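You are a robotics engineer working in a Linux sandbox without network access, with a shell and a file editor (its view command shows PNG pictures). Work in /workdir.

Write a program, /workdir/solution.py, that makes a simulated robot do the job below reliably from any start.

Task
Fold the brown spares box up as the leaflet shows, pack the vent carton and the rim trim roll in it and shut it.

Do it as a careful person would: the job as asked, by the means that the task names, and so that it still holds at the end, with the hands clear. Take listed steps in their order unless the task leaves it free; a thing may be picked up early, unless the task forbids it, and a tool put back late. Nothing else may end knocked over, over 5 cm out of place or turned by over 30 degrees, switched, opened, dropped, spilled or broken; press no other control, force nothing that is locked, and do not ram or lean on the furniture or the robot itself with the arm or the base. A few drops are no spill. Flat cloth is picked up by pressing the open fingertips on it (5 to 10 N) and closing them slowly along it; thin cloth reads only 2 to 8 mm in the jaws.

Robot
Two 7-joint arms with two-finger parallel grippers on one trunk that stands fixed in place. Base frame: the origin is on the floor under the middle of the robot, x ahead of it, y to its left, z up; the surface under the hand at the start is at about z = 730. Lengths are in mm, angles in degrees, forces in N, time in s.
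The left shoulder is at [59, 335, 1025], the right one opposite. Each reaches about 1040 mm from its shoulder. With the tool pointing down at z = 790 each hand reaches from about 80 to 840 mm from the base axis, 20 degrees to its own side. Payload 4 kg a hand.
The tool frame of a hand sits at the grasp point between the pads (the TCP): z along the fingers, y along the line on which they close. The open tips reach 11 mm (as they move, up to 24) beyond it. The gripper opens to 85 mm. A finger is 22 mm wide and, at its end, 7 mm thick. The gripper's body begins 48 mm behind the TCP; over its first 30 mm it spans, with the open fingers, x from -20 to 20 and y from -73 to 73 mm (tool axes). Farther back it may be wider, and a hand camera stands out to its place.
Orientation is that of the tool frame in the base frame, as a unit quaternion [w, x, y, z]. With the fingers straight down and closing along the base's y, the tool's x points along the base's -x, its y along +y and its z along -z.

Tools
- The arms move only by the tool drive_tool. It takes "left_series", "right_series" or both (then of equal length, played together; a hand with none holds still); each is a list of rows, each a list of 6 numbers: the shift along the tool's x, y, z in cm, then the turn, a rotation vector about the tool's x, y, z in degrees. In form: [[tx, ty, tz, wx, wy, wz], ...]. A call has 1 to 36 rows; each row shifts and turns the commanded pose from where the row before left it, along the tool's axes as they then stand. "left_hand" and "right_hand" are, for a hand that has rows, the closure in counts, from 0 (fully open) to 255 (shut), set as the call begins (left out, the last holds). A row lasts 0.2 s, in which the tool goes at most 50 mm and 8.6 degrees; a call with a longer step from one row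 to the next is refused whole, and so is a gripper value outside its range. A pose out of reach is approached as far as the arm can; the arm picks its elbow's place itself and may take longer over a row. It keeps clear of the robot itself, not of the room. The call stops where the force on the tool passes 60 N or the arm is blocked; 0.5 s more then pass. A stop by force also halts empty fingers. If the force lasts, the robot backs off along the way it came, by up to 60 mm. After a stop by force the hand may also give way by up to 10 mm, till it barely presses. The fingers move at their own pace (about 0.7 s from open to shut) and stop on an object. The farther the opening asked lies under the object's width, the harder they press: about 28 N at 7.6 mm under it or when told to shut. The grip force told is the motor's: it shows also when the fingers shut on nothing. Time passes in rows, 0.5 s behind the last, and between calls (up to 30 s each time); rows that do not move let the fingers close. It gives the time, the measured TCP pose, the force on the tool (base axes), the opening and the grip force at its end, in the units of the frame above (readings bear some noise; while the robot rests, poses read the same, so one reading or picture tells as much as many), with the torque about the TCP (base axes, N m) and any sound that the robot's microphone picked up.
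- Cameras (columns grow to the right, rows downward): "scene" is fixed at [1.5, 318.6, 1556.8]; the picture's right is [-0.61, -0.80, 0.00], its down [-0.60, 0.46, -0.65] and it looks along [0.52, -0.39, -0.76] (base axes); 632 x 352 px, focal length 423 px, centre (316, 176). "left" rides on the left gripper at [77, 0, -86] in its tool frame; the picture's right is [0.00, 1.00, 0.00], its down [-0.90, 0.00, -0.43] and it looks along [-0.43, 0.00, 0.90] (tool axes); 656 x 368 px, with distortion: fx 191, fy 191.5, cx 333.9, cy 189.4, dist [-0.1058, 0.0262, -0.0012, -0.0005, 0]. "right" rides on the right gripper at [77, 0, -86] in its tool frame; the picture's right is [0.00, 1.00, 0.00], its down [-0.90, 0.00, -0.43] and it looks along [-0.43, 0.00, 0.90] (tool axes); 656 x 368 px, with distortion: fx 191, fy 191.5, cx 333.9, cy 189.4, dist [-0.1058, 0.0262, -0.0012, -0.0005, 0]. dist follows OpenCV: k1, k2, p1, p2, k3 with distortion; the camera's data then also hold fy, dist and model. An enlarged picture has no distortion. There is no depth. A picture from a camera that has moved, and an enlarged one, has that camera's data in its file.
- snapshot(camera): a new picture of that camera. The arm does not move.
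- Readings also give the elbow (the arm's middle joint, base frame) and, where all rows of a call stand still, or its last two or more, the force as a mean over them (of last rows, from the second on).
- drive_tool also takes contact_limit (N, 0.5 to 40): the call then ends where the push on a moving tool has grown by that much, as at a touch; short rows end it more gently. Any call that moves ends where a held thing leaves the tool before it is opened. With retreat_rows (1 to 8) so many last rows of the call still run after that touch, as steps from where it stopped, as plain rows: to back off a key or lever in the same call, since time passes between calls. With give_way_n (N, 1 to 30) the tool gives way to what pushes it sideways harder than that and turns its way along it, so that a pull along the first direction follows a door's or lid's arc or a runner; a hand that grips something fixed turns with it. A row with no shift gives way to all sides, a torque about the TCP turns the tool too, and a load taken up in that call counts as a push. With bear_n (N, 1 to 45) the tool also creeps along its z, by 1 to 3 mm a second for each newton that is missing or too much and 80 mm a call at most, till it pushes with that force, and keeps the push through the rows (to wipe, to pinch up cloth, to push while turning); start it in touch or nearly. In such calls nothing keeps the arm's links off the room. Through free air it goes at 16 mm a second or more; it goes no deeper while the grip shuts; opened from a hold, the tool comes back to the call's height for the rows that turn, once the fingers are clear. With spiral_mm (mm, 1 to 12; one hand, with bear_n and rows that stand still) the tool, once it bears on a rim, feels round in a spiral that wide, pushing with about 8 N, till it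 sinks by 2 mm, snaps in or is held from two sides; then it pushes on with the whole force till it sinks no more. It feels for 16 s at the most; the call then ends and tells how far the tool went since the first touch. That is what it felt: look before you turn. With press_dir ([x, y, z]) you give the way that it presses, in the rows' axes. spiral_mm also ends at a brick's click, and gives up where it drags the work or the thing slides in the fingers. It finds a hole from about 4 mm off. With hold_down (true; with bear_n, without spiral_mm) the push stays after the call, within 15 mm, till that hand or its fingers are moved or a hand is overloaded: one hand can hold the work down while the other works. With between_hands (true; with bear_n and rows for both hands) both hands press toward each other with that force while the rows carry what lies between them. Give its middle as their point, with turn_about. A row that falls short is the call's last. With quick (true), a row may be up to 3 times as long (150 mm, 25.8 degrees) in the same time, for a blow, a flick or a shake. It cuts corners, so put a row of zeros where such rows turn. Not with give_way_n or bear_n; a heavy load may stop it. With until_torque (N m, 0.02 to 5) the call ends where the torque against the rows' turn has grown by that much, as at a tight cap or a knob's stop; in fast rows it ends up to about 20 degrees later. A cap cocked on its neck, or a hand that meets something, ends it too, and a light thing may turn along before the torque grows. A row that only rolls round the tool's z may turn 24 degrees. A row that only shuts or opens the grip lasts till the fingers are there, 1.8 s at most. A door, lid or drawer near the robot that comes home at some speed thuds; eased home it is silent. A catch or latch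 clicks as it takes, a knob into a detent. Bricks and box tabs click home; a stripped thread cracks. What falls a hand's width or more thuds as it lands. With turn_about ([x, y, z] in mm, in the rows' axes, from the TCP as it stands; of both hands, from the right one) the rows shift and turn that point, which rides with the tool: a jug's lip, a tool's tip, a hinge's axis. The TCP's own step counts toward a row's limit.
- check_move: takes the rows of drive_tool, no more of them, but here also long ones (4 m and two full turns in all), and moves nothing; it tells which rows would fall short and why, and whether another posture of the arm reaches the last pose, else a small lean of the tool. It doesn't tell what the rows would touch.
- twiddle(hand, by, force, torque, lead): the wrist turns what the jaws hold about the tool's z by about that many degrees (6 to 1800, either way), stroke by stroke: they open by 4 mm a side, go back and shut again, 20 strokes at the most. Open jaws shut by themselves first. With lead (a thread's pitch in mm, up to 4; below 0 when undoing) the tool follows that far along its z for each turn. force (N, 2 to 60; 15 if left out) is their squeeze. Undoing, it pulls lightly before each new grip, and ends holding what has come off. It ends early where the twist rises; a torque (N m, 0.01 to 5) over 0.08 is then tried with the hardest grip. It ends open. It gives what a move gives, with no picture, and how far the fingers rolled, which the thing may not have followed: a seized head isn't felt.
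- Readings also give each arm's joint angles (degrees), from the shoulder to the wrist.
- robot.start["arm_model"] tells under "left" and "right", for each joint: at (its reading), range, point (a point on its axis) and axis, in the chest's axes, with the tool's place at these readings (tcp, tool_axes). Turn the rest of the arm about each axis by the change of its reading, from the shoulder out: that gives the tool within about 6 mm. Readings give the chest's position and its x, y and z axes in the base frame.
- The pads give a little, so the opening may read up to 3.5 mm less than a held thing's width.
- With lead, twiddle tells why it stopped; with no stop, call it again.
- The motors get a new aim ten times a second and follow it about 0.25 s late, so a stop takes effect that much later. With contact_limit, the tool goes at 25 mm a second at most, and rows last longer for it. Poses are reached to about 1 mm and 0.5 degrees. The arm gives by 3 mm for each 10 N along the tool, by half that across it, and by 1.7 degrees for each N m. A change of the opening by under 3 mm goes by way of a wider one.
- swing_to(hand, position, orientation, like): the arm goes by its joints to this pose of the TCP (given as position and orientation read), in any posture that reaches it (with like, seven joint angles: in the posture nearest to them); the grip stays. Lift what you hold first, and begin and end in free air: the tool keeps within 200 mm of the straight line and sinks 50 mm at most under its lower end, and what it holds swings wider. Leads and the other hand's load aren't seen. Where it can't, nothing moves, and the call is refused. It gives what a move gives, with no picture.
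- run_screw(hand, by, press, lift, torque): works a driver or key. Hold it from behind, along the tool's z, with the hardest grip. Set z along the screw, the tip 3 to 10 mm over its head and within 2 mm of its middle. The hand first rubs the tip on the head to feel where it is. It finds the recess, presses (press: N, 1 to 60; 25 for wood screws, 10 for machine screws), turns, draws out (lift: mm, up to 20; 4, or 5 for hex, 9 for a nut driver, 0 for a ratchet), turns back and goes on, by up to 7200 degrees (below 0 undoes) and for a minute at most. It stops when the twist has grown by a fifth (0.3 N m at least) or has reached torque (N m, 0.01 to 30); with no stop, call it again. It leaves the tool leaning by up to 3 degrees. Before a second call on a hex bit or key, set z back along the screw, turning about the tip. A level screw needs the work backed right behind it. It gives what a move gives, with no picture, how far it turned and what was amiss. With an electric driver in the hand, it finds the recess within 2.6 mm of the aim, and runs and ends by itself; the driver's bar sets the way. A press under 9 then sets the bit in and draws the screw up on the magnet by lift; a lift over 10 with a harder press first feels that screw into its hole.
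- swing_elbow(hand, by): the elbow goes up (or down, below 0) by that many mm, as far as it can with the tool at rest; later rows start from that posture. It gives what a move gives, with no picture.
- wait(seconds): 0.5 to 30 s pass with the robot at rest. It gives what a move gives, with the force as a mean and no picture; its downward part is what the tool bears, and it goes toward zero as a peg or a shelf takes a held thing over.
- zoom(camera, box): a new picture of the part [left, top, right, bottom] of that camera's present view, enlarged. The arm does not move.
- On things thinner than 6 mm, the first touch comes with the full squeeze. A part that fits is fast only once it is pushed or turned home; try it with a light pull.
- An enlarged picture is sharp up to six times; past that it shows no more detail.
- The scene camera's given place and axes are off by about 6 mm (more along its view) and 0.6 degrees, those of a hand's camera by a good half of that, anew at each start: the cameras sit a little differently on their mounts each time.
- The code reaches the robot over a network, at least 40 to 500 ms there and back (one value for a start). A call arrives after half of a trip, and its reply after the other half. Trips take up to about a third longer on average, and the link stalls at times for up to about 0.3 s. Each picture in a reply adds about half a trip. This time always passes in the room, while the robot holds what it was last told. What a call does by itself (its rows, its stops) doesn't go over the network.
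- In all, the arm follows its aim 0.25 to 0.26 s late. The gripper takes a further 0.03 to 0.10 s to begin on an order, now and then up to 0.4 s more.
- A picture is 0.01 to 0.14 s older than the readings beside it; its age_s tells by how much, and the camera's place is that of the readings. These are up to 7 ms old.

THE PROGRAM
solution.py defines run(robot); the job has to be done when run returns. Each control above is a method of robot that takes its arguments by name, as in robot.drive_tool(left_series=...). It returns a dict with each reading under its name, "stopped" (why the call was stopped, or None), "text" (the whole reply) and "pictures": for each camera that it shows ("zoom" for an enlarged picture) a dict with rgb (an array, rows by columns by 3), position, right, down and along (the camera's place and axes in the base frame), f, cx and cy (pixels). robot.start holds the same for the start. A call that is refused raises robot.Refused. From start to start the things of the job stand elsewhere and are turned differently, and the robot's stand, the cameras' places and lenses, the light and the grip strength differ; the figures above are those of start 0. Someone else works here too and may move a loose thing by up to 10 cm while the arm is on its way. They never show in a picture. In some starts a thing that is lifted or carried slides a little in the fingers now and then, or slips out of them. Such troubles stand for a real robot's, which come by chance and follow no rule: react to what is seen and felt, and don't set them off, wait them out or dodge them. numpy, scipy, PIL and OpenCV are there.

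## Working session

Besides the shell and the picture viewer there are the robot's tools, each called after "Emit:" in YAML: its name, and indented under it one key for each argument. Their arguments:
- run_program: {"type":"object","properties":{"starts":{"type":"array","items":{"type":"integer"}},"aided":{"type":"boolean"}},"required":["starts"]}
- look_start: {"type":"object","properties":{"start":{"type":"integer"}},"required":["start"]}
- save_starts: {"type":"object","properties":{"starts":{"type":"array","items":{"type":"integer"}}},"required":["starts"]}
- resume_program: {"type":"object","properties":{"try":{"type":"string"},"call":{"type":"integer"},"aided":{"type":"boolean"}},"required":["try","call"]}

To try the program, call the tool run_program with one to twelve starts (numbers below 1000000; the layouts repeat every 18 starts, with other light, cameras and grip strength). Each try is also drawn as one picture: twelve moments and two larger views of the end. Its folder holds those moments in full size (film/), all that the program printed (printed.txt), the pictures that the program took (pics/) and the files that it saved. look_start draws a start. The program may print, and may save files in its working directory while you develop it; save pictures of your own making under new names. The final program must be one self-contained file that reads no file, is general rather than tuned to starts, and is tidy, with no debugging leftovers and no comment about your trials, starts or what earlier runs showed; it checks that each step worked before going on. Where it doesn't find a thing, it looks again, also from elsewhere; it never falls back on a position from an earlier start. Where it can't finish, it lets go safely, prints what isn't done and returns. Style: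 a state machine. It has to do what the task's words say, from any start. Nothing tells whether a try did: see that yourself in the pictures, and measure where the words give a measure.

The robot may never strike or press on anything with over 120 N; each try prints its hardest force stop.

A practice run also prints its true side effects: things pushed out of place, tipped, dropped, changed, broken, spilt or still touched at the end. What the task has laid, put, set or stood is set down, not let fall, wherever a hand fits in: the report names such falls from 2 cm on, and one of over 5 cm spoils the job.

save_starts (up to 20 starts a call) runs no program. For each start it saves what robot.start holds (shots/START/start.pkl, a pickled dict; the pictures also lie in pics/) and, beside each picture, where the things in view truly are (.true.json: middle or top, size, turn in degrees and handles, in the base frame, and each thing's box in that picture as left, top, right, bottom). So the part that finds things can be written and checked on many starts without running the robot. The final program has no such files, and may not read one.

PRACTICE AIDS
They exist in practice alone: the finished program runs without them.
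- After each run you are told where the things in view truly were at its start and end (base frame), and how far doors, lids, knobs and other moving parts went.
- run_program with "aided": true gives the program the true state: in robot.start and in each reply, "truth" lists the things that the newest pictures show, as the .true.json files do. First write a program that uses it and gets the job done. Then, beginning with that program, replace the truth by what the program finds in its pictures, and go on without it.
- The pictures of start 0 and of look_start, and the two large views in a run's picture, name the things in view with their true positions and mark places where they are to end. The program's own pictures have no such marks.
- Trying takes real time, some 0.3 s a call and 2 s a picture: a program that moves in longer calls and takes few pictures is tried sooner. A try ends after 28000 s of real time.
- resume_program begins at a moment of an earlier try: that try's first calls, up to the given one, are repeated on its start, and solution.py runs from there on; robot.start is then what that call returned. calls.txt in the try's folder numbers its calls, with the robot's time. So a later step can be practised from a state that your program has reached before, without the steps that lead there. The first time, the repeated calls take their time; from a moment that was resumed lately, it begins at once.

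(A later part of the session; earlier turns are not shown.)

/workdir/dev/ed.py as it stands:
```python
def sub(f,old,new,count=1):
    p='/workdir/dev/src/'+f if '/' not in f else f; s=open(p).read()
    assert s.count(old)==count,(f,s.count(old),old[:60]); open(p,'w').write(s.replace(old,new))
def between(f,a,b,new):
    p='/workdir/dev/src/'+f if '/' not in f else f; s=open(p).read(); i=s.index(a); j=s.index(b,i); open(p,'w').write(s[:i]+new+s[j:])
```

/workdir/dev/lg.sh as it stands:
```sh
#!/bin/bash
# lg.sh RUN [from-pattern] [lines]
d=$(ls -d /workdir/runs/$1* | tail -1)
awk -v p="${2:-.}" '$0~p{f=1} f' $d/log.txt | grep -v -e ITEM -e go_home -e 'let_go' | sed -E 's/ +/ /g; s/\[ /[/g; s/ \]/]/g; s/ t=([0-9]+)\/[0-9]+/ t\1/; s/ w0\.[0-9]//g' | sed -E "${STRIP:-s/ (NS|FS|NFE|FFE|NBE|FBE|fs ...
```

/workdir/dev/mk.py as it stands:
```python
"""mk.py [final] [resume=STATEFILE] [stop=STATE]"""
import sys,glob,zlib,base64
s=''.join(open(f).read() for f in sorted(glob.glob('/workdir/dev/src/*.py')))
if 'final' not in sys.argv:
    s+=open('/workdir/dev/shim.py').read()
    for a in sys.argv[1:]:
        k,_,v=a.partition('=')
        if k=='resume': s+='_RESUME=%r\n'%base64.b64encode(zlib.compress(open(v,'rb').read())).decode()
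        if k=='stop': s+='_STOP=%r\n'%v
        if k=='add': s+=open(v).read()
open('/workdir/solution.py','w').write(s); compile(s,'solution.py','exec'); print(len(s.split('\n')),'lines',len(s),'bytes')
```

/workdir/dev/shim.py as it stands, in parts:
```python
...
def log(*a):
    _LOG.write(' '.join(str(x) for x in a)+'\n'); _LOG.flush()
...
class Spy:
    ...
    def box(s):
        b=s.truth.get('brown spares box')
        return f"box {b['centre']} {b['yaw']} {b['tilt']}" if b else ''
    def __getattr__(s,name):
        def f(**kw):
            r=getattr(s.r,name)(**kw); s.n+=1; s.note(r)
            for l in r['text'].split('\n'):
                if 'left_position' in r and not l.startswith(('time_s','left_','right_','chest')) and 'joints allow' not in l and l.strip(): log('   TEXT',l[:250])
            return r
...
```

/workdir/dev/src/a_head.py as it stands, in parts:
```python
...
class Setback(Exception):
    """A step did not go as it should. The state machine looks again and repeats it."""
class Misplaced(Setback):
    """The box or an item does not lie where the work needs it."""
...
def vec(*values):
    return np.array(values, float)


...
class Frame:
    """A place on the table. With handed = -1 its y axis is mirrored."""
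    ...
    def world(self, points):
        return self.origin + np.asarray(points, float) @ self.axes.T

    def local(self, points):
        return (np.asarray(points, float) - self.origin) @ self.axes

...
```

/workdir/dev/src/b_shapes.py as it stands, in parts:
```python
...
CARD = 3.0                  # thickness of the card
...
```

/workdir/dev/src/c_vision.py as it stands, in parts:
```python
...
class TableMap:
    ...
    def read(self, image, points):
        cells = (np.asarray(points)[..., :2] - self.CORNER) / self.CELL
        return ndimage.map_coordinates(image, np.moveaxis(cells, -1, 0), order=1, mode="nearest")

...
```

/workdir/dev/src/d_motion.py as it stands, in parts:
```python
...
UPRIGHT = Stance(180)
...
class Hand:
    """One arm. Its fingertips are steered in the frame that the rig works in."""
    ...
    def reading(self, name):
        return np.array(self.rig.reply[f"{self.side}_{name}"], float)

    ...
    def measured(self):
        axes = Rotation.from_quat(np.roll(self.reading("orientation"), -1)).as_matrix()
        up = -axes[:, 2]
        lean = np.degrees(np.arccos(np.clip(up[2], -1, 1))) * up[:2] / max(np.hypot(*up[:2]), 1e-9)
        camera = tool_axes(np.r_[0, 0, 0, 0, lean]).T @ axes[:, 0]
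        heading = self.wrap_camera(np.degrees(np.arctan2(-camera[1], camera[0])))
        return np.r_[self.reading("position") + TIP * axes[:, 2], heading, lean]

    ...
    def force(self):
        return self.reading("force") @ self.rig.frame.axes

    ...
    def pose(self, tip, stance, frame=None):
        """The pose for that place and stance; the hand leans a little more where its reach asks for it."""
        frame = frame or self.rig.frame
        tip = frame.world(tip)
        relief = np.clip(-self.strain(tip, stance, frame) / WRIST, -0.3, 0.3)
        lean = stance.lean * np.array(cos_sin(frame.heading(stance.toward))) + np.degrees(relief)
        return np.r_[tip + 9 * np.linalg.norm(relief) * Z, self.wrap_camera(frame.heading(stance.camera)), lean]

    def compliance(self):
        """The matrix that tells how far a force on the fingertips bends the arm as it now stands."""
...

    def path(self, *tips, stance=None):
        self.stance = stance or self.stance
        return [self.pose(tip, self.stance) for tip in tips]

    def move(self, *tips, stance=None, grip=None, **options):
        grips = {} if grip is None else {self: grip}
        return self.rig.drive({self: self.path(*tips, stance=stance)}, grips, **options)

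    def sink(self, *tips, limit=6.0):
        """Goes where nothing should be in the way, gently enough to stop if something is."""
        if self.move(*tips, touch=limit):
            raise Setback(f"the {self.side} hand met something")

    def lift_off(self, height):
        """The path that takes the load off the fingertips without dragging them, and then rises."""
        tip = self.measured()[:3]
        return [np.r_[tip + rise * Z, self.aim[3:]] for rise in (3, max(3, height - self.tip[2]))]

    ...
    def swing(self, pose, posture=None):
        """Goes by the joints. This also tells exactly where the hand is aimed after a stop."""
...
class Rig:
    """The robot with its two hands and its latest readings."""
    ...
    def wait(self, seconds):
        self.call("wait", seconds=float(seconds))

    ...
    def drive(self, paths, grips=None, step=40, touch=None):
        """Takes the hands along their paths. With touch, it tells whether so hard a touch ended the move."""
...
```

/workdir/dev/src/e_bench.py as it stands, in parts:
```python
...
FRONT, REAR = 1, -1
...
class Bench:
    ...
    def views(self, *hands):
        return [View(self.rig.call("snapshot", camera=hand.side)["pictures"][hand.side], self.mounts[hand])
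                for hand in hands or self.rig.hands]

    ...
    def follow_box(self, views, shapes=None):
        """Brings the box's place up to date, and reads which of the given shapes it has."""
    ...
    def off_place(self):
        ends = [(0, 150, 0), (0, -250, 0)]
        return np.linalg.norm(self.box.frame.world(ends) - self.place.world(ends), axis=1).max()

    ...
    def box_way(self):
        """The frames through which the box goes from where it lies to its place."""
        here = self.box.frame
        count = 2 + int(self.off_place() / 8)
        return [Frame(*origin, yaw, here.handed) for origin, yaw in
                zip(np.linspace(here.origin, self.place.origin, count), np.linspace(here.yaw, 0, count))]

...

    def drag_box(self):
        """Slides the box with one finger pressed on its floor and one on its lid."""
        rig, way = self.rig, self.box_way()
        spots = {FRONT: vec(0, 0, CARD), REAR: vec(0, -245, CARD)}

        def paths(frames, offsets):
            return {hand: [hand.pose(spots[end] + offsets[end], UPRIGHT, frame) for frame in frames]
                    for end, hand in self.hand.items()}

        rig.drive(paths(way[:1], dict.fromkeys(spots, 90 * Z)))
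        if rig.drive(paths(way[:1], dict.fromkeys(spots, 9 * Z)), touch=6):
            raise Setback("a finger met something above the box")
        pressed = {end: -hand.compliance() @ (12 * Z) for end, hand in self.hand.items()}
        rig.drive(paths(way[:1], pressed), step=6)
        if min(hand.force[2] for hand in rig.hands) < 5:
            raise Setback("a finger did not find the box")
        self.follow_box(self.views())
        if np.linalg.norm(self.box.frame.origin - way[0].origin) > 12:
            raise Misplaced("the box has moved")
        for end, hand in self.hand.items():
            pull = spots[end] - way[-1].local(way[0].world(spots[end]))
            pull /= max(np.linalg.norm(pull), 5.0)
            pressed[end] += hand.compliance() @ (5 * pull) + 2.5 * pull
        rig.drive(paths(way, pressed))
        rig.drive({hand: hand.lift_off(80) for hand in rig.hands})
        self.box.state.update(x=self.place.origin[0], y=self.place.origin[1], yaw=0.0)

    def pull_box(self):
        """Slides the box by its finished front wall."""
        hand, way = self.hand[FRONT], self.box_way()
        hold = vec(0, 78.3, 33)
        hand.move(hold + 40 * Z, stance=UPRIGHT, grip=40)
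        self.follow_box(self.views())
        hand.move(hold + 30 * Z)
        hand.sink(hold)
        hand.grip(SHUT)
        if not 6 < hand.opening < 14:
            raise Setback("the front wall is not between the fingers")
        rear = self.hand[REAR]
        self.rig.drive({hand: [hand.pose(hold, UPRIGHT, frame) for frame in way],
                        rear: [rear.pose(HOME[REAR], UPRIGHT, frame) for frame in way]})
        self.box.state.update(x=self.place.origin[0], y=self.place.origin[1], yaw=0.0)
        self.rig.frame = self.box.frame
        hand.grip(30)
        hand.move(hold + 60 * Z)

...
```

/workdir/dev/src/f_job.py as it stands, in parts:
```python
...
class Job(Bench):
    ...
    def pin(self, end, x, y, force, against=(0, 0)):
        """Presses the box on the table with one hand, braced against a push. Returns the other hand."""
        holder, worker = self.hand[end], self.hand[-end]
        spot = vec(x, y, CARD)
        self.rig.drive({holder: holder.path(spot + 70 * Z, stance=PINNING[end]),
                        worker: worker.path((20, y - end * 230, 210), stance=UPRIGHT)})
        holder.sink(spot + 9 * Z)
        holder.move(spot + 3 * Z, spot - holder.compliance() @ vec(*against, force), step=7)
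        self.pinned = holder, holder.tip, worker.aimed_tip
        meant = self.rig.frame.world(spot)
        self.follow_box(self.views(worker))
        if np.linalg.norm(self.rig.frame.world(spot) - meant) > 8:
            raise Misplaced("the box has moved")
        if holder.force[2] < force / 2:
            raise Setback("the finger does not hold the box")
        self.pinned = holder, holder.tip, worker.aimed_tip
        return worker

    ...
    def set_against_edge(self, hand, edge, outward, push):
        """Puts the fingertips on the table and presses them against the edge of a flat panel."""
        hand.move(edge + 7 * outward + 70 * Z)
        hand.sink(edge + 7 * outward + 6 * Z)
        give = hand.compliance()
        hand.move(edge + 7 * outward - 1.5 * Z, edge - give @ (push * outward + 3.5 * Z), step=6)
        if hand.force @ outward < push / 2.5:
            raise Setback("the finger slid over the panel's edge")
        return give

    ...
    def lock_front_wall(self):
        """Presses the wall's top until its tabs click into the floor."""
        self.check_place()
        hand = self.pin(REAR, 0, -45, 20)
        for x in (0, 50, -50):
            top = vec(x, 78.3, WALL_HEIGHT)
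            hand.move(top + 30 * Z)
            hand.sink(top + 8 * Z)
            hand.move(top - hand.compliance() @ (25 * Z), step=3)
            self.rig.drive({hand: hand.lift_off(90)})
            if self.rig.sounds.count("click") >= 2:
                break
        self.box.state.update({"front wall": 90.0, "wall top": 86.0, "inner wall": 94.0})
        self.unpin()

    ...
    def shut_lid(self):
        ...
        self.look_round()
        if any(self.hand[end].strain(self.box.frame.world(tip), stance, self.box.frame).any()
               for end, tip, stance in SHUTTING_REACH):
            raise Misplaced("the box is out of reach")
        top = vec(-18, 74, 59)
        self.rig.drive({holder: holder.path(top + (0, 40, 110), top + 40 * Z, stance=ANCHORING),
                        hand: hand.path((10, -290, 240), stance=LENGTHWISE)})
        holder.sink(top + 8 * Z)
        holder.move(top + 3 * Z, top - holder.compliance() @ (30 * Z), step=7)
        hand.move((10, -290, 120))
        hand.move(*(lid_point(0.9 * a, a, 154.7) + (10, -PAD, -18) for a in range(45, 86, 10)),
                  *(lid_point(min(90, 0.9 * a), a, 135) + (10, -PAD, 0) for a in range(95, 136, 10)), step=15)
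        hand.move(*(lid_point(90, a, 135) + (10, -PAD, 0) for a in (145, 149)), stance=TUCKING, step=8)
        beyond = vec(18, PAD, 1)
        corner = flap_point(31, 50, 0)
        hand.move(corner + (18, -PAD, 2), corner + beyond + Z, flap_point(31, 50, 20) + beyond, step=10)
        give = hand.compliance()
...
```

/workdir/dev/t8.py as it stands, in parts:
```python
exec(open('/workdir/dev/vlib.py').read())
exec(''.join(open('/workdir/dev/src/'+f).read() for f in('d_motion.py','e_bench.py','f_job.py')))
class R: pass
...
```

```bash
cd /workdir; dev/lg.sh 034 '== .* arrange' 22; echo ...; dev/lg.sh 034 '== .* roll the front' 120
```

```text
== [26] t38 arrange | box [527.0, -147.0, 731.0] -162.0 0 | est (526.7,-147.0,729.8) 18.1 
 [31] t42 LOOK q=0.96 est (526.8,-146.8,729.8) 18.1 | box [527.0, -147.0, 731.0] -162.0 0 
 PLACE [470. -160. 729.8] 1
 [32] t44 drag_box l [2.2 -1.6 95.1] e[2.2 -1.6 2.1] F[-0.1 0. -0.5] r [-0.6 -246.3 93.1] e[-0.6 -1.3 0.1] F[-0.1 -0.1 -0.4] 
 [33] t48 drag_box l [3. -2.1 15.4] e[3. -2.1 3.4] F[0.1 -0.1 -0.8] r [-3. -243.9 12.] e[-3. 1.1 0.] F[-0.3 -0.1 -0.2] 
 [34] t50 drag_box l [0.4 -0.1 2.9] e[1.9 -2.9 9.7] F[-0.2 0.7 6.9] r [-2.3 -243.8 2.8] e[0.2 0.4 7.3] F[-4.6 0.8 13.5] 
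 [36] t50 LOOK q=0.90 est (526.4,-147.0,729.8) 17.9 | box [527.0, -147.0, 731.0] -162.0 0 
 [37] t55 drag_box l [-62. 5.9 3.1] e[3.8 -2.5 10.3] F[2.3 1.3 8.] r [-133. -227. 2.8] e[8.3 -0.6 8.4] F[5.6 -3. 14.9] 
 [38] t56 drag_box l [-60.9 6.6 85.2] e[1.1 0.7 5.2] F[-0.9 -0.2 -0.2] r [-130.6 -224. 81.9] e[2.4 3. 1.9] F[-0.5 -0. 0.] 
 [41] t58 LOOK q=0.97 est (472.3,-159.5,729.8) 6.7 | box [472.0, -159.0, 732.0] -173.0 0 
 [42] t61 drag_box l [0.4 -2.9 97.] e[0.4 -2.9 4.] F[-0.4 -1. 0.2] r [0.7 -246. 92.] e[0.7 -1. -1.] F[0.2 -0.2 0.4] 
 [43] t66 drag_box l [0.4 -1.1 17.5] e[0.4 -1.1 5.5] F[0. 0.3 0.2] r [0.2 -245.2 12.3] e[0.2 -0.2 0.3] F[-0.7 -0.7 -0.3] 
 [44] t67 drag_box l [-1.4 0.5 2.9] e[0.2 -2. 9.2] F[-1.5 2.3 9.9] r [-1.3 -244.2 2.7] e[0.9 0.4 5.9] F[-1.7 -0.6 12.1] 
 [46] t67 LOOK q=0.92 est (471.7,-159.3,729.8) 6.6 | box [472.0, -159.0, 731.0] -173.0 0 
 [47] t69 drag_box l [-5.1 -1.6 3.] e[1.5 -3.2 9.5] F[-0.3 -0.6 8.7] r [-29.7 -243.8 2.8] e[8.3 -0.5 7.] F[5.4 -2.1 13.9] 
 [48] t71 drag_box l [-5.8 -0.1 85.2] e[-0.8 1.4 5.2] F[-0.1 0. -0.9] r [-27. -243.1 79.3] e[2.7 0.7 -0.7] F[-0.1 0.4 0.1] 
 [51] t72 LOOK q=0.97 est (467.0,-160.6,729.8) 3.6 | box [467.0, -160.0, 731.0] -177.0 0 
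== [51] t72 fold the far side | box [467.0, -160.0, 731.0] -177.0 0 | est (467.0,-160.6,729.8) 3.6 
 [53] t72 LOOK q=0.97 est (467.1,-160.7,729.8) 3.6 | box [467.0, -160.0, 731.0] -177.0 0 
 [54] t76 pin l [-61.9 21.2 75.8] e[0.1 1.2 2.8] F[0.6 0.2 0.2] r [22.5 -208.6 210.8] e[2.5 1.4 0.8] F[1.1 0.3 -0.4] 
 [55] t79 pin l [-60.6 20.1 13.7] e[1.4 0.1 1.7] F[0.6 -0.9 0.5] 
 [56] t80 pin l [-60.3 20.2 3.7] e[-0.7 -10.2 25.5] F[-6.3 0.3 32.4] 
...
== [130] t250 roll the front wall | box [465.0, -161.0, 731.0] -177.0 0 | est (465.9,-160.6,729.8) 3.0
 [133] t252 LOOK q=0.97 est (465.1,-161.1,729.8) 3.1 | box [465.0, -161.0, 731.0] -177.0 0 
 [134] t255 pin r [1.5 -42.6 75.1] e[1.5 2.4 2.1] F[-0.1 -0.6 0.2] l [21.8 186. 214.] e[1.8 1. 4.] F[0.4 0.4 0.2]
 [135] t258 pin r [0.5 -44.8 11.5] e[0.5 0.2 -0.5] F[0.4 -0.6 0.]
 [136] t259 pin r [0.3 -44.5 3.3] e[4.9 -0.4 13.8] F[0.3 -4.5 30.9]
 [137] t259 LOOK q=0.95 est (466.1,-160.8,729.8) 3.1 | box [465.0, -161.0, 731.0] -177.0 0 
 [138] t261 set_against_edge l [-1.7 191.9 74.] e[-1.7 1.9 4.] F[-0. -0.3 1.]
 [139] t264 set_against_edge l [1.1 189.1 7.9] e[1.1 -0.9 1.9] F[-0.3 -0.1 0.9]
 [140] t266 set_against_edge l [-0.2 170.7 3.5] e[0.9 -1.9 3.2] F[0. 0.4 -0.8]
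!! SETBACK [140] t266 Setback the finger slid over the panel's edge
== [140] t266 recover | box [465.0, -160.0, 731.0] -177.0 0 | est (466.1,-160.8,729.8) 3.1
== [142] t272 roll the front wall | box [465.0, -160.0, 732.0] -177.0 0 | est (466.1,-160.8,729.8) 3.1
 [145] t274 LOOK q=0.96 est (465.1,-161.3,729.8) 3.1 | box [465.0, -160.0, 732.0] -177.0 0 
 [146] t276 pin r [-1.1 -45.8 74.8] e[-1.1 -0.8 1.8] F[1. -0.3 -0.3] l [21. 183.3 216.1] e[1. -1.7 6.1] F[-0.8 -0.4 -0.8]
 [147] t280 pin r [0.8 -48.1 14.1] e[0.8 -3.1 2.1] F[0.1 0.7 0.6]
 [148] t282 pin r [0.1 -46.5 3.5] e[4.7 -2.2 14.1] F[-1.9 -4.5 28.7]
 [149] t282 LOOK q=0.94 est (466.0,-160.7,729.8) 3.1 | box [465.0, -160.0, 731.0] -177.0 0 
 [150] t283 inspect l [19.4 183. 214.6] e[0.2 -1.4 4.6] F[-0.7 0.1 -0.3]
 [151] t283 LOOK q=0.96 est (465.6,-160.7,729.8) 3.1 fw=1 wt=-1 iw=-1 | box [465.0, -160.0, 731.0] -177.0 0
 [152] t285 set_against_edge l [0.2 187.3 69.4] e[0.2 -2.7 -0.6] F[0.6 -0.2 0.7]
 [153] t288 set_against_edge l [3.4 189.4 5.4] e[3.4 -0.6 -0.6] F[0.4 -0.7 -0.1]
 [154] t290 set_against_edge l [0.7 170.8 2.8] e[1.8 -1.8 2.5] F[0.2 1.2 2.5]
!! SETBACK [154] t290 Setback the finger slid over the panel's edge
== [154] t290 recover | box [465.0, -160.0, 731.0] -177.0 0 | est (465.6,-160.7,729.8) 3.1 fw=1 wt=-1 iw=-1
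== [156] t295 roll the front wall | box [465.0, -161.0, 732.0] -177.0 0 | est (465.6,-160.7,729.8) 3.1 fw=1 wt=-1 iw=-1
 [159] t297 LOOK q=0.97 est (465.0,-161.0,729.8) 2.9 fw=1 wt=-1 iw=-1 | box [465.0, -161.0, 732.0] -177.0 0 
 [160] t300 pin r [1.9 -45.9 75.6] e[1.9 -0.9 2.6] F[0.7 0.7 0.4] l [22.1 185.7 213.9] e[2.1 0.7 3.9] F[-0.4 0.2 -0.4]
 [161] t303 pin r [0.2 -45.8 11.9] e[0.2 -0.8 -0.1] F[0. 0.9 0.6]
 [162] t304 pin r [1.1 -46.7 3.4] e[5.8 -2.3 14.2] F[0.1 -5.2 30.7]
 [163] t304 LOOK q=0.96 est (465.8,-160.7,729.8) 3.0 fw=1 wt=-1 iw=-1 | box [465.0, -160.0, 731.0] -177.0 0 
 [164] t305 inspect l [20.5 185.4 213.3] e[1.3 0.7 3.3] F[0.6 -0.1 0.]
 [165] t305 LOOK q=0.95 est (465.6,-160.7,729.8) 3.0 fw=1 wt=-1 iw=-1 | box [465.0, -160.0, 731.0] -177.0 0
 [166] t307 set_against_edge l [-2.1 186.4 76.1] e[0. 0. 0.] F[0.3 -0.4 -0.9]
!! SETBACK [166] t307 Setback a hand fell short of its aim
== [166] t307 recover | box [465.0, -160.0, 731.0] -177.0 0 | est (465.6,-160.7,729.8) 3.0 fw=1 wt=-1 iw=-1
== [168] t312 roll the front wall | box [464.0, -160.0, 731.0] -177.0 0 | est (465.6,-160.7,729.8) 3.0 fw=1 wt=-1 iw=-1
 [172] t315 LOOK q=0.96 est (464.2,-160.9,729.8) 3.0 fw=1 wt=-1 iw=-1 | box [464.0, -160.0, 731.0] -177.0 0 
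 [173] t317 pin r [0.8 -43.6 74.1] e[0.8 1.4 1.1] F[0.9 1.1 0.7] l [20.8 186.3 210.9] e[0.8 1.3 0.9] F[0. 0.2 0.]
 [174] t320 pin r [-1. -46.9 16.8] e[-1. -1.9 4.8] F[0.4 -0. 0.1]
 [175] t322 pin r [-1.1 -45.9 3.3] e[3.4 -1.4 14.1] F[0.5 -4.4 26.]
 [176] t322 LOOK q=0.97 est (465.1,-160.3,729.8) 3.0 fw=1 wt=-1 iw=-1 | box [464.0, -160.0, 731.0] -177.0 0 
 [177] t323 inspect l [19.5 184.5 210.9] e[0.5 0. 0.9] F[0. 0.7 1.]
 [178] t323 LOOK q=0.96 est (465.2,-160.5,729.8) 3.0 fw=1 wt=-1 iw=-1 | box [464.0, -160.0, 731.0] -177.0 0
 [179] t325 set_against_edge l [1.3 188.4 69.5] e[1.3 -1.6 -0.5] F[0.2 -0. 0.3]
 [180] t328 set_against_edge l [1.4 190.4 6.5] e[1.4 0.4 0.5] F[1. 0.1 -0.9]
 [181] t330 set_against_edge l [-0.2 181.6 0.1] e[0.8 9. -0.2] F[1.2 12. 3.8]
 [182] t331 raise_front_wall l [-0. 167.1 33.] e[2. 8.4 1.6] F[1. 12.9 5.1] WT=26 IW=20
 [183] t332 raise_front_wall l [-0.1 199.2 0.3] e[-0.1 1.2 -0.7] F[0.4 0.6 0.3] WT=7 IW=4
 [184] t334 raise_front_wall l [-0.6 187.6 0.8] e[-0.5 8.9 -0.7] F[-0.7 13.9 3.] WT=7 IW=5
 [185] t340 raise_front_wall l [-0.3 88.3 73.4] e[-0.1 1.1 2.2] F[0.1 1.4 3.3] FW=61 WT=49 IW=18
 [186] t343 raise_front_wall l [0.9 51.7 59.8] e[0.9 -1.9 3.8] F[2.3 -0.5 5.7] FW=86 WT=58 IW=21
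 [187] t344 pinch_front_wall l [-0.2 74.3 56.8] e[-0.2 -1.3 0.8] F[1. -0.4 3.7] w45.2 FW=88 WT=59 IW=18
 [188] t348 pinch_front_wall l [-0. 62.8 12.7] e[-0. -4.7 4.7] F[-0.2 -1.9 5.5] w48.9 FW=91 WT=98 IW=39
 [189] t350 pinch_front_wall l [0.2 64.8 9.4] e[0.2 -1.2 2.9] F[1.5 0. 2.] w36.6 FW=90 WT=96 IW=45
 [190] t351 pinch_front_wall l [-0.5 68.1 5.5] e[-0.5 -1.9 -1.] F[-0. -2.1 0.8] w30.5 FW=88 WT=96 IW=55
 [191] t352 pinch_front_wall l [-0.6 71.1 5.9] e[-0.6 -2.9 -0.6] F[0.1 -3.1 0.8] w24.8 FW=89 WT=95 IW=64
 [192] t353 pinch_front_wall l [-0.5 75.1 7.] e[-0.5 -1.9 0.5] F[0.8 -3.4 -0.9] w18.5 FW=89 WT=79 IW=89
 [193] t354 pinch_front_wall l [-0.6 78.5 7.7] e[-0.6 -0.5 1.2] F[-0.1 -0.3 0.2] w10.9 FW=90 WT=70 IW=108
 [194] t356 pinch_front_wall l [-0.5 79.6 7.8] e[-0.5 0.6 1.3] F[-1.1 1.8 0.3] w9.2 FW=90 WT=71 IW=109
 [195] t357 pinch_front_wall l [-0.4 79.6 7.7] e[-0.4 0.6 1.2] F[-1.3 2. 1.1] w9.2 FW=90 WT=71 IW=109
 [196] t358 pinch_front_wall l [0.2 78.9 7.8] e[0.2 0.9 0.8] F[0.1 -0. 0.3] w40.3 FW=90 WT=76 IW=103
 [197] t360 pinch_front_wall l [-0.3 79.2 99.1] e[-0.3 1.2 -0.9] F[-0.4 -0.5 -0.6] w40.3 FW=90 WT=77 IW=102
 [198] t362 inspect l [19. 187.4 209.8] e[-0. 3. -0.2] F[-0.3 -0.5 0.1] w40.3 FW=90 WT=77 IW=102
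 [199] t362 LOOK q=0.93 est (465.4,-159.9,729.8) 3.0 fw=88 wt=80 iw=100 | box [465.0, -159.0, 731.0] -177.0 0 FW=90 WT=77 IW=102
 [200] t364 unpin r [0.1 -46.3 92.1] e[2.4 -0.6 2.1] F[0.2 -0.3 0.6] FW=90 WT=77 IW=102
== [200] t364 lock the front wall | FW=90 WT=77 IW=102 box [464.0, -160.0, 731.0] -177.0 0 | est (465.4,-159.9,729.8) 3.0 fw=88 wt=80 iw=100
 [203] t366 LOOK q=0.96 est (463.9,-160.4,729.8) 3.0 fw=88 wt=80 iw=100 | box [464.0, -160.0, 731.0] -177.0 0 
 [204] t368 pin r [2.6 -46.4 73.5] e[2.6 -1.4 0.5] F[0.1 0.1 0.] l [20.9 184.8 210.4] e[0.9 -0.2 0.4] F[1. -0.2 -0.1] FW=90 WT=77 IW=102
 [205] t371 pin r [3. -47.6 13.6] e[3. -2.6 1.6] F[-0. 1.2 -0.8] FW=90 WT=77 IW=102
 [206] t372 pin r [1. -46.9 3.8] e[4. -0.9 10.1] F[1.5 -0.8 16.] FW=90 WT=77 IW=102
 [207] t372 LOOK q=0.94 est (464.7,-160.0,729.8) 3.0 fw=88 wt=80 iw=100 | box [464.0, -159.0, 731.0] -177.0 0 
 [208] t375 lock_front_wall l [0.7 77.8 81.7] e[0.7 -0.5 3.7] F[-0.2 -1.1 -0.8] FW=90 WT=78 IW=101
 [209] t377 lock_front_wall l [0.2 77.7 57.9] e[0.2 -0.6 1.9] F[-0.1 -0.1 -0.2] FW=90 WT=78 IW=101
 TEXT heard: click, click
 [210] t379 lock_front_wall l [0.1 78.6 47.8] e[3.7 -4.3 17.2] F[-2.1 1.2 24.9] FW=90 WT=85 IW=94
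 [211] t381 lock_front_wall l [-0.5 78.4 87.5] e[-0.6 -0.2 -2.5] F[0.5 0.4 -0.1] FW=89 WT=86 IW=93
 [212] t383 unpin r [-0.6 -48.5 91.] e[-0.7 -1.2 1.] F[1.2 -0.6 0.3] FW=89 WT=86 IW=93
== [212] t383 fold the far wing | FW=89 WT=86 IW=93 box [464.0, -160.0, 731.0] -177.0 0 | est (464.7,-160.0,729.8) 3.0 fw=90 wt=86 iw=94
 [215] t385 LOOK q=0.95 est (463.7,-159.9,729.8) 3.0 fw=90 wt=86 iw=94 | box [464.0, -160.0, 731.0] -177.0 0 
 [216] t389 pin l [-59.2 -205.5 74.8] e[2.8 -0.5 1.8] F[0.3 -0.1 -0.1] r [21.7 -435.6 212.6] e[1.7 -0.6 2.6] F[-0.3 -0.3 -0.5] FW=89? WT=86 IW=93
 [217] t393 pin l [-58.9 -206.5 14.8] e[3.1 -1.5 2.8] F[-0.4 -0.4 0.] FW=89? WT=86 IW=93
 TEXT stops so far: 1
 TEXT stopped in row 8 (left hand): the arm was blocked (hand on something outside); the commanded pose is now the measured one
 [218] t396 pin l [-59.8 -204.7 5.1] e[0. 0. 0.] F[0.5 0.2 3.4] FW=89? WT=86 IW=93
!! SETBACK [218] t396 Setback stopped in row 8 (left hand): the arm was blocked (hand on something outside); the commanded pose is now the measured one
== [218] t396 recover | FW=89? WT=86 IW=93 box [464.0, -160.0, 732.0] -177.0 0 | est (463.7,-159.9,729.8) 3.0 fw=90 wt=86 iw=94
 TEXT stops so far: 1
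 TEXT stops so far: 1
== [220] t400 fold the far wing | FW=89? WT=86 IW=93 box [464.0, -160.0, 732.0] -177.0 0 | est (463.7,-159.9,729.8) 3.0 fw=90 wt=86 iw=94
 TEXT stops so far: 1
 TEXT stops so far: 1
 [224] t405 LOOK q=0.95 est (464.1,-160.2,729.8) 3.1 fw=90 wt=86 iw=94 | box [464.0, -160.0, 732.0] -177.0 0 
 TEXT stops so far: 1
 [225] t409 pin l [-62. -206.7 74.2] e[-0. -1.7 1.2] F[0.3 0.6 -0.6] r [21.2 -435.4 213.] e[1.2 -0.4 3.] F[-0.1 0.7 0.] FW=89? WT=86 IW=93
 TEXT stops so far: 1
 [226] t412 pin l [-62.2 -204.9 14.3] e[-0.2 0.1 2.3] F[-0.3 0.6 0.] FW=89? WT=86 IW=93
 TEXT stops so far: 2
 TEXT stopped in row 8 (left hand): the arm was blocked (hand on something outside); the commanded pose is now the measured one
 [227] t415 pin l [-59.9 -205.7 5.3] e[0. 0. 0.] F[0.7 1.4 3.5] FW=89? WT=86 IW=93
!! SETBACK [227] t415 Setback stopped in row 8 (left hand): the arm was blocked (hand on something outside); the commanded pose is now the measured one
== [227] t415 recover | FW=89? WT=86 IW=93 box [465.0, -160.0, 731.0] -177.0 0 | est (464.1,-160.2,729.8) 3.1 fw=90 wt=86 iw=94
 TEXT stops so far: 2
 TEXT stops so far: 2
== [229] t420 fold the far wing | FW=89? WT=86 IW=93 box [465.0, -160.0, 732.0] -177.0 0 | est (464.1,-160.2,729.8) 3.1 fw=90 wt=86 iw=94
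 TEXT stops so far: 2
 TEXT stops so far: 2
 [233] t423 LOOK q=0.96 est (465.2,-160.5,729.8) 3.2 fw=90 wt=86 iw=94 | box [465.0, -160.0, 732.0] -177.0 0 
 TEXT stops so far: 2
 [234] t426 pin l [-63.3 -205.3 70.3] e[-1.3 -0.3 -2.7] F[-0. -0.4 0.4] r [19.8 -434.3 213.6] e[-0.2 0.7 3.6] F[0.4 0.2 0.1] FW=89? WT=86 IW=93
 TEXT stops so far: 2
 [235] t429 pin l [-64.1 -204.3 11.3] e[-2.1 0.7 -0.7] F[0.4 -0.5 0.9] FW=89? WT=86 IW=93
 TEXT stops so far: 3
 TEXT stopped in row 8 (left hand): the arm was blocked (hand on something outside); the commanded pose is now the measured one
 [236] t432 pin l [-62.2 -205. 4.9] e[0. 0. 0.] F[-0.1 1.1 3.3] FW=89? WT=86 IW=93 NW=1
!! SETBACK [236] t432 Setback stopped in row 8 (left hand): the arm was blocked (hand on something outside); the commanded pose is now the measured one
== [236] t432 recover | FW=89? WT=86 IW=93 NW=1 box [467.0, -162.0, 732.0] -177.0 0 | est (465.2,-160.5,729.8) 3.2 fw=90 wt=86 iw=94
 TEXT stops so far: 3
 TEXT stops so far: 3
== [238] t436 fold the far wing | FW=89? WT=86 IW=93 NW=1 box [467.0, -162.0, 732.0] -177.0 0 | est (465.2,-160.5,729.8) 3.2 fw=90 wt=86 iw=94
 TEXT stops so far: 3
```

```bash
cd /workdir; cat > dev/x1.py <<'E'
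def run(robot):
    spy=Spy(robot); rig=Rig(spy); h=rig.left; rig.frame=Frame(465,-161,730,3)
    for hh in rig.hands: hh.swing(hh.pose((0,160+hh.outward*200,390),UPRIGHT),Hand.POSTURE)
    rig.right.move((20,-170,230),grip=0)
    def rep(t): log(t,'t=%.1f'%spy.t,'e',(h.measured()-h.aim),'J',h.reading('joint angles'),'F',h.force)
    for k in range(3):
        h.move((20,130,230),grip=0); rep('home')
        h.move((20,185,210)); rep('wait')
        if k==0:
            for w in(.5,1,3): rig.wait(w); rep(' waited')
        if k==1:
            for w in(1,3,10): h.move(*[h.aimed_tip]*w); rep(' still')
        h.move((0,190,70)); rep('down')
        if k==2:
            for i in range(3): h.move(h.aimed_tip+vec(0,190,70)-h.tip); rep(' corr'); log(h.tip)
        h.move((0,190,30),step=5); rep('slow')
        h.move((0,190,22),step=6); rep('slow')
        h.move((0,170,22),step=6); rep('in')
        h.move((0,190,22),step=6); rep('out')
        h.move((0,190,40),step=6); rep('up')
        h.move((0,190,22),touch=5); rep('touch')
    h.move((0,190,70)); rep('up')
    h.move((0,120,70))
    h.move((0,120,6)); rep('low')
    for d in (-3,-10,-20,-28,-34,-38,-42,-46):
        try: h.move((0,120,d),step=5); rep(f'press {d}')
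        except Setback as e: log(e); break
        if h.force[2]>50: break
    h.move((0,120,100))
E
python3 dev/mk.py add=dev/x1.py
```

```text
1540 lines 76516 bytes
```

Emit:
run_program:
  starts: [0]

```text
start 0: the program ran to its end; ended at 69 s after 47 calls; force stops 0; side effects: none; picture: runs/035_start0/film.png
truly, at the start (base frame, mm): brown spares box middle [526.0, -147.0, 731.0], turned -162.0 degrees; vent carton middle [483.0, 134.0, 744.0], turned -38.0 degrees; brown spares box inside top [527.0, -148.0, 733.0], turned -162.0 degrees; rim trim roll middle [363.0, 76.0, 740.0], turned 39.0 degrees; brown spares box back wall middle [558.0, -246.0, 731.0], turned to -0.0 degrees (shut 90.0, open 0.0); brown spares box right back ear middle [445.0, -282.0, 731.0], turned to 0.0 degrees (shut 90.0, open 0.0); brown spares box right side middle [413.0, -183.0, 731.0], turned to 0.0 degrees (shut 90.0, open 0.0); brown spares box lid middle [589.0, -340.0, 731.0], turned to 0.0 degrees (shut 90.0, open 0.0); brown spares box right lid wing middle [486.0, -376.0, 731.0], turned to 0.0 degrees (shut 90.0, open 0.0); brown spares box front wall middle [494.0, -47.0, 731.0], turned to -0.0 degrees (shut 90.0, open 0.0); brown spares box left back ear middle [671.0, -209.0, 731.0], turned to 0.0 degrees (shut 90.0, open 0.0); brown spares box left side middle [640.0, -110.0, 731.0], turned to 0.0 degrees (shut 90.0, open 0.0); brown spares box right front ear middle [380.0, -82.0, 731.0], turned to -0.0 degrees (shut 90.0, open 0.0); brown spares box wall top middle [486.0, -23.0, 731.0], turned to -0.0 degrees (shut 90.0, open 0.0); brown spares box left lid wing middle [694.0, -309.0, 731.0], turned to 0.0 degrees (shut 90.0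, open 0.0); brown spares box inner wall middle [479.0, 1.0, 731.0], turned to 0.0 degrees (shut 90.0, open 0.0)
truly, at the end (base frame, mm): brown spares box middle [527.0, -147.0, 732.0], turned -162.0 degrees; vent carton middle [483.0, 134.0, 744.0], turned -38.0 degrees; brown spares box inside top [527.0, -148.0, 733.0], turned -162.0 degrees; rim trim roll middle [363.0, 76.0, 740.0], turned 39.0 degrees; brown spares box wall top middle [487.0, -23.0, 732.0], turned to 1.3 degrees (shut 90.0, open 0.0); brown spares box front wall middle [495.0, -47.0, 732.0], turned to -0.0 degrees (shut 90.0, open 0.0); brown spares box inner wall middle [479.0, 2.0, 732.0], turned to -0.0 degrees (shut 90.0, open 0.0); brown spares box right front ear middle [380.0, -81.0, 732.0], turned to 0.0 degrees (shut 90.0, open 0.0); brown spares box right side middle [413.0, -183.0, 732.0], turned to 0.0 degrees (shut 90.0, open 0.0); brown spares box left front ear middle [607.0, -8.0, 732.0], turned to -0.0 degrees (shut 90.0, open 0.0); brown spares box left side middle [640.0, -110.0, 732.0], turned to -0.0 degrees (shut 90.0, open 0.0); brown spares box right lid wing middle [486.0, -376.0, 731.0], turned to 0.0 degrees (shut 90.0, open 0.0); brown spares box back wall middle [558.0, -246.0, 732.0], turned to 0.0 degrees (shut 90.0, open 0.0); brown spares box right back ear middle [445.0, -282.0, 732.0], turned to 0.0 degrees (shut 90.0, open 0.0); brown spares box lid middle [589.0, -340.0, 731.0], turned to 0.0 degrees (shut 90.0, open 0.0); brown spares box left back ear middle [671.0, -209.0, 732.0], turned to 0.0 degrees (shut 90.0, open 0.0)
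truly, parts that move: brown spares box back wall turns from 90 (shut) to 0 (open) degrees: -0 at the start, -0 to -0 on the way, 0 at the end; brown spares box right back ear turns from 90 (shut) to 0 (open) degrees: 0 at the start, 0 to 0 on the way, 0 at the end; brown spares box right side turns from 90 (shut) to 0 (open) degrees: 0 at the start, 0 to 0 on the way, 0 at the end; brown spares box lid turns from 90 (shut) to 0 (open) degrees: 0 at the start, 0 to 0 on the way, 0 at the end; brown spares box right lid wing turns from 90 (shut) to 0 (open) degrees: 0 at the start, 0 to 0 on the way, 0 at the end; brown spares box front wall turns from 90 (shut) to 0 (open) degrees: -0 at the start, -0.3 to -0 on the way, -0 at the end; brown spares box left back ear turns from 90 (shut) to 0 (open) degrees: 0 at the start, 0 to 0 on the way, 0 at the end; brown spares box left side turns from 90 (shut) to 0 (open) degrees: 0 at the start, 0 to 0 on the way, -0 at the end
```

```bash
cd /workdir; d=$(ls -d runs/*|tail -1); sed -E 's/ +/ /g' $d/log.txt | cut -c1-150
```

```text
home t=8.3 e [0.8 0.8 0.8 0.1 0.3 0. ] J [ 17.6 44.2 -49.4 66. 32. 83. 115. ] F [0.8 0.7 0. ]
wait t=9.4 e [2.2 2.3 0.5 0.1 0.2 0.2] J [ 8.8 40.9 -50.7 77.4 31.2 76. 117.1] F [0.2 0.2 0.3]
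 waited t=10.5 e [2.5 2.3 0.2 0.1 0.2 0.1] J [ 9. 41. -50.6 77.2 31.2 76.2 117.1] F [0. 0.6 0.7]
 waited t=12.2 e [2.5 2.3 0.3 0.1 0.2 0.1] J [ 9. 41. -50.6 77.2 31.2 76.2 117.1] F [ 0.1 -0.4 -0.5]
 waited t=15.8 e [2.5 2.3 0.3 0.1 0.2 0.1] J [ 9. 41. -50.6 77.2 31.2 76.2 117.1] F [-0. -0.4 0.7]
down t=17.3 e [ 0.8 4.8 -1. 0.1 0.3 0.1] J [ 10.3 48.7 -45.2 92.9 39.8 55.8 107.8] F [-0.9 -0.2 0.3]
slow t=19.5 e [-0.4 1. -1.3 0.1 0.3 0.1] J [ 12.2 52.2 -42.4 94.2 42.8 51.2 105.2] F [0.3 0.3 0. ]
slow t=20.6 e [ 0.2 0.4 -0.2 0.1 0.2 0.1] J [ 12.5 52.8 -41.9 94.3 43.3 50.4 104.8] F [-0.4 0. 0.7]
in t=22.0 e [ 0. 1.7 -0.1 0.1 0.2 0.1] J [ 14.7 53.9 -41.8 91.5 42.9 51.9 104.4] F [-0.6 0.9 0.5]
out t=23.5 e [-0.7 -0.3 -1.2 0.2 0.2 0.1] J [ 12.7 52.9 -41.8 94.4 43.4 50.2 104.6] F [ 0.4 -0.4 0. ]
up t=24.7 e [-0.1 0. -0.3 0.2 0.2 0.1] J [ 11.9 51.2 -43.1 93.8 41.9 52.4 105.8] F [-1.1 1.1 0.3]
touch t=26.1 e [ 1.1 -0.6 0.6 0.1 0.2 0.1] J [ 12.6 52.9 -41.9 94. 43.2 50.6 105. ] F [ 1.2 -0.5 -0.5]
home t=27.9 e [-3.5 1.2 -0.5 0.1 0.2 0.2] J [ 17.5 43.7 -49.3 67.3 31.6 82.1 114.5] F [ 0.4 -0.3 -0.2]
wait t=29.0 e [-3.1 3. -1.6 0.1 0.2 0.2] J [ 8.8 40.4 -50.5 78.6 30.8 75.2 116.8] F [-1.1 0.5 0.3]
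 still t=29.9 e [-2.6 2.9 -1.4 0.1 0.2 0.1] J [ 8.9 40.5 -50.4 78.4 30.9 75.4 116.8] F [-0.2 -0.2 -0.6]
 still t=31.1 e [-2.7 2.9 -1.4 0.1 0.2 0.1] J [ 8.9 40.5 -50.4 78.4 30.9 75.4 116.8] F [ 0.8 -0. 0.2]
 still t=33.8 e [-2.7 2.9 -1.4 0.1 0.2 0.1] J [ 8.9 40.5 -50.4 78.4 30.9 75.4 116.8] F [-0.1 0.1 0.2]
down t=35.3 e [-1.4 1.8 -1. 0.1 0.2 0.1] J [ 10.8 48.7 -45.1 92.9 39.8 55.8 107.4] F [-0.3 -0.2 0.9]
slow t=37.5 e [-0.4 1.1 -0.4 0.1 0.3 0.1] J [ 12.2 52.1 -42.4 94.2 42.7 51.2 105.3] F [-0.7 0.4 -1.5]
slow t=38.6 e [-1. 1.7 -0.2 0.1 0.3 0.1] J [ 12.5 52.7 -41.8 94.6 43.3 50.2 104.8] F [-0.8 0.4 0.1]
in t=40.0 e [-0.5 0.6 -0.1 0.1 0.3 0.1] J [ 14.9 53.9 -41.8 91.5 42.8 51.9 104.3] F [-0.5 0. 0.5]
out t=41.5 e [-0.5 0.4 -0.2 0.1 0.2 0.1] J [ 12.6 52.8 -41.7 94.4 43.3 50.2 104.8] F [-0.2 -0.2 0.4]
up t=42.7 e [-0.5 0.3 0.5 0.2 0.2 0.1] J [ 11.9 51.1 -43.1 93.8 41.8 52.4 105.9] F [0. 0. 0.2]
touch t=44.1 e [ 0.3 -0.6 -0.6 0.1 0.2 0.1] J [ 12.7 52.9 -41.7 94.1 43.2 50.4 104.9] F [-0.6 -0.1 -0.6]
home t=46.1 e [-0.2 -1.4 2. 0.1 0.2 0.1] J [ 18. 44.1 -49. 65.8 31.7 82.9 115. ] F [ 0.3 -0.7 -0.4]
wait t=47.1 e [ 0.3 -1.6 0.4 0.1 0.2 0.2] J [ 9.5 40.8 -50.2 77.1 30.9 76. 117. ] F [-0.1 -0.2 0.2]
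down t=48.7 e [-5.1 1.8 0.9 0.1 0.2 0.1] J [ 11. 48.1 -44.8 93.5 39.3 55.4 107.3] F [ 0.1 -0.4 -0.5]
 corr t=49.6 e [-4. 1.2 0.3 0.1 0.3 0.1] J [ 11.1 48.8 -44.7 92.2 39.3 56. 107.9] F [ 0.4 -0.8 -0.5]
[ 1. 189.4 69.4]
 corr t=50.4 e [-2.3 1.8 1.1 0.1 0.2 0.1] J [ 11. 48.6 -44.8 92.2 39.3 56.1 108.1] F [-0.7 -0.1 0. ]
[ 1.8 190.5 70.8]
 corr t=51.3 e [-2. 0.7 0.9 0.1 0.2 0.1] J [ 11.3 48.7 -44.7 92.2 39.3 56. 107.8] F [-0.7 0.7 -0.7]
[ 0.3 188.9 69.8]
slow t=53.6 e [-0.6 0.1 0.9 0.1 0.3 0. ] J [ 12.5 51.9 -42.1 94. 42.2 51.3 105.6] F [-0.6 -0.2 0.1]
slow t=54.6 e [-0.6 0.3 0.7 0.1 0.2 0.1] J [ 12.8 52.6 -41.4 94.4 42.8 50.2 105.1] F [ 0.8 0.1 -0.1]
in t=56.1 e [-0.1 0.7 1.2 0.1 0.2 0.1] J [ 15.1 53.6 -41.4 91.5 42.4 51.8 104.7] F [ 0.8 -0.1 0.4]
out t=57.5 e [ 0.1 0.1 -1. 0.1 0.2 0.1] J [ 12.8 52.8 -41.3 94.3 42.9 50.1 105.1] F [0. 0. 0.1]
up t=58.8 e [ 0.3 -0.2 -0.5 0.2 0.2 0.1] J [ 12.2 51.1 -42.6 93.7 41.5 52.2 106.1] F [-0.1 -0.2 0.1]
touch t=60.1 e [-1.6 0.1 -0.5 0.1 0.2 0.1] J [ 12.9 52.6 -41.3 94.5 42.9 50. 105. ] F [-0.3 0.1 0.2]
up t=61.2 e [-0.8 -0.1 -0.8 0.2 0.2 0.2] J [ 11.2 48.5 -44.5 92.7 39.3 55.5 107.7] F [-0.7 -0.4 -0.3]
low t=63.2 e [-2.2 -1.2 0.2 0.1 0.2 0. ] J [ 21.6 58. -40. 84. 42.2 53.9 103.1] F [1. 0.2 0.3]
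press -3 t=64.3 e [-1.8 -0.5 5.7 0.1 0.1 0.1] J [ 21.6 58.2 -39.8 84.2 42.5 53.3 102.8] F [-2.4 3. 10.1]
press -10 t=65.3 e [-1.7 -0.5 12.5 0.1 -0. 0.2] J [ 21.6 58.1 -39.7 84.4 42.6 53.1 102.8] F [-3.7 4.8 22.7]
press -20 t=66.4 e [-1.6 -0.6 22.2 0.1 -0.2 -0. ] J [ 21.9 58.2 -39.5 84.3 42.7 53.2 102.6] F [-8.2 10. 39.3]
press -28 t=67.4 e [-1.6 -0.6 30. 0.1 -0.2 -0. ] J [ 21.9 58.2 -39.5 84.2 42.7 53.1 102.6] F [-12.5 14.5 54.6]
```

```bash
cd /workdir; python3 - <<'E'
exec(open('/workdir/dev/ed.py').read())
sub('/workdir/dev/shim.py',"('time_s','left_','right_','chest')","('time_s','left_','right_','chest','stops so')")
sub('d_motion.py','''        """Goes where nothing should be in the way, gently enough to stop if something is."""
        if self.move(*tips, touch=limit):
''','''        """Goes where nothing should be in the way, gently enough to stop if something is.
        The arm follows short rows more exactly than long ones."""
        if self.move(*tips, touch=limit, step=5):
''')
sub('d_motion.py','''    def path(self''','''    def bend(self, force):
        """How far to aim beyond a contact to meet that force; no farther than the arm takes without stopping."""
        bend = self.compliance() @ force
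        return bend * min(1.0, 33 / np.linalg.norm(bend))

    def path(self''')
f='f_job.py'
sub(f,'spot - holder.compliance() @ vec(*against, force), step=7','spot - holder.bend(vec(*against, force)), step=7')
sub(f,'top - hand.compliance() @ (25 * Z)','top - hand.bend(25 * Z)')
sub(f,'top - holder.compliance() @ (30 * Z)','top - holder.bend(30 * Z)')
sub(f,'''        hand.move(edge + 7 * outward - 1.5 * Z, edge - give @ (push * outward + 3.5 * Z), step=6)
''','''        down = give @ (4 * Z) + Z
        hand.move(edge + 7 * outward - down, edge - outward - down, edge - give @ (push * outward + 4 * Z), step=4)
''')
between('e_bench.py','    def drag_box','    def pull_box','''    def drag_box(self):
        """Slides the box with one finger pressed on its floor and one on its lid."""
        rig = self.rig
        spots = {self.hand[FRONT]: vec(0, 0, CARD), self.hand[REAR]: vec(0, -245, CARD)}
        rig.drive({hand: hand.path(spot + 90 * Z, stance=UPRIGHT) for hand, spot in spots.items()})
        if rig.drive({hand: hand.path(spot + 9 * Z) for hand, spot in spots.items()}, step=5, touch=6):
            raise Setback("a finger met something above the box")
        rig.drive({hand: hand.path(spot - hand.bend(12 * Z)) for hand, spot in spots.items()}, step=4)
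        for _ in range(4):
            self.follow_box(self.views())
            if any(np.linalg.norm(hand.tip - spot) > 50 or hand.force[2] < 3 for hand, spot in spots.items()):
                raise Misplaced("a finger is not on the box")
            if self.off_place() < 6:
                break
            way, paths = self.box_way(), {}
            for hand in spots:
                pull = hand.tip - way[-1].local(way[0].world(hand.tip))
                pull /= max(np.linalg.norm(pull), 5.0)
                tip = hand.tip + 3 * pull + hand.bend(5 * pull - 12 * Z)
                paths[hand] = [hand.pose(tip, UPRIGHT, frame) for frame in way]
            rig.drive(paths)
            self.box.state.update(x=self.place.origin[0], y=self.place.origin[1], yaw=0.0)
        rig.drive({hand: hand.lift_off(80) for hand in rig.hands})

''')
E
python3 dev/mk.py
```

```text
1515 lines 75495 bytes
```

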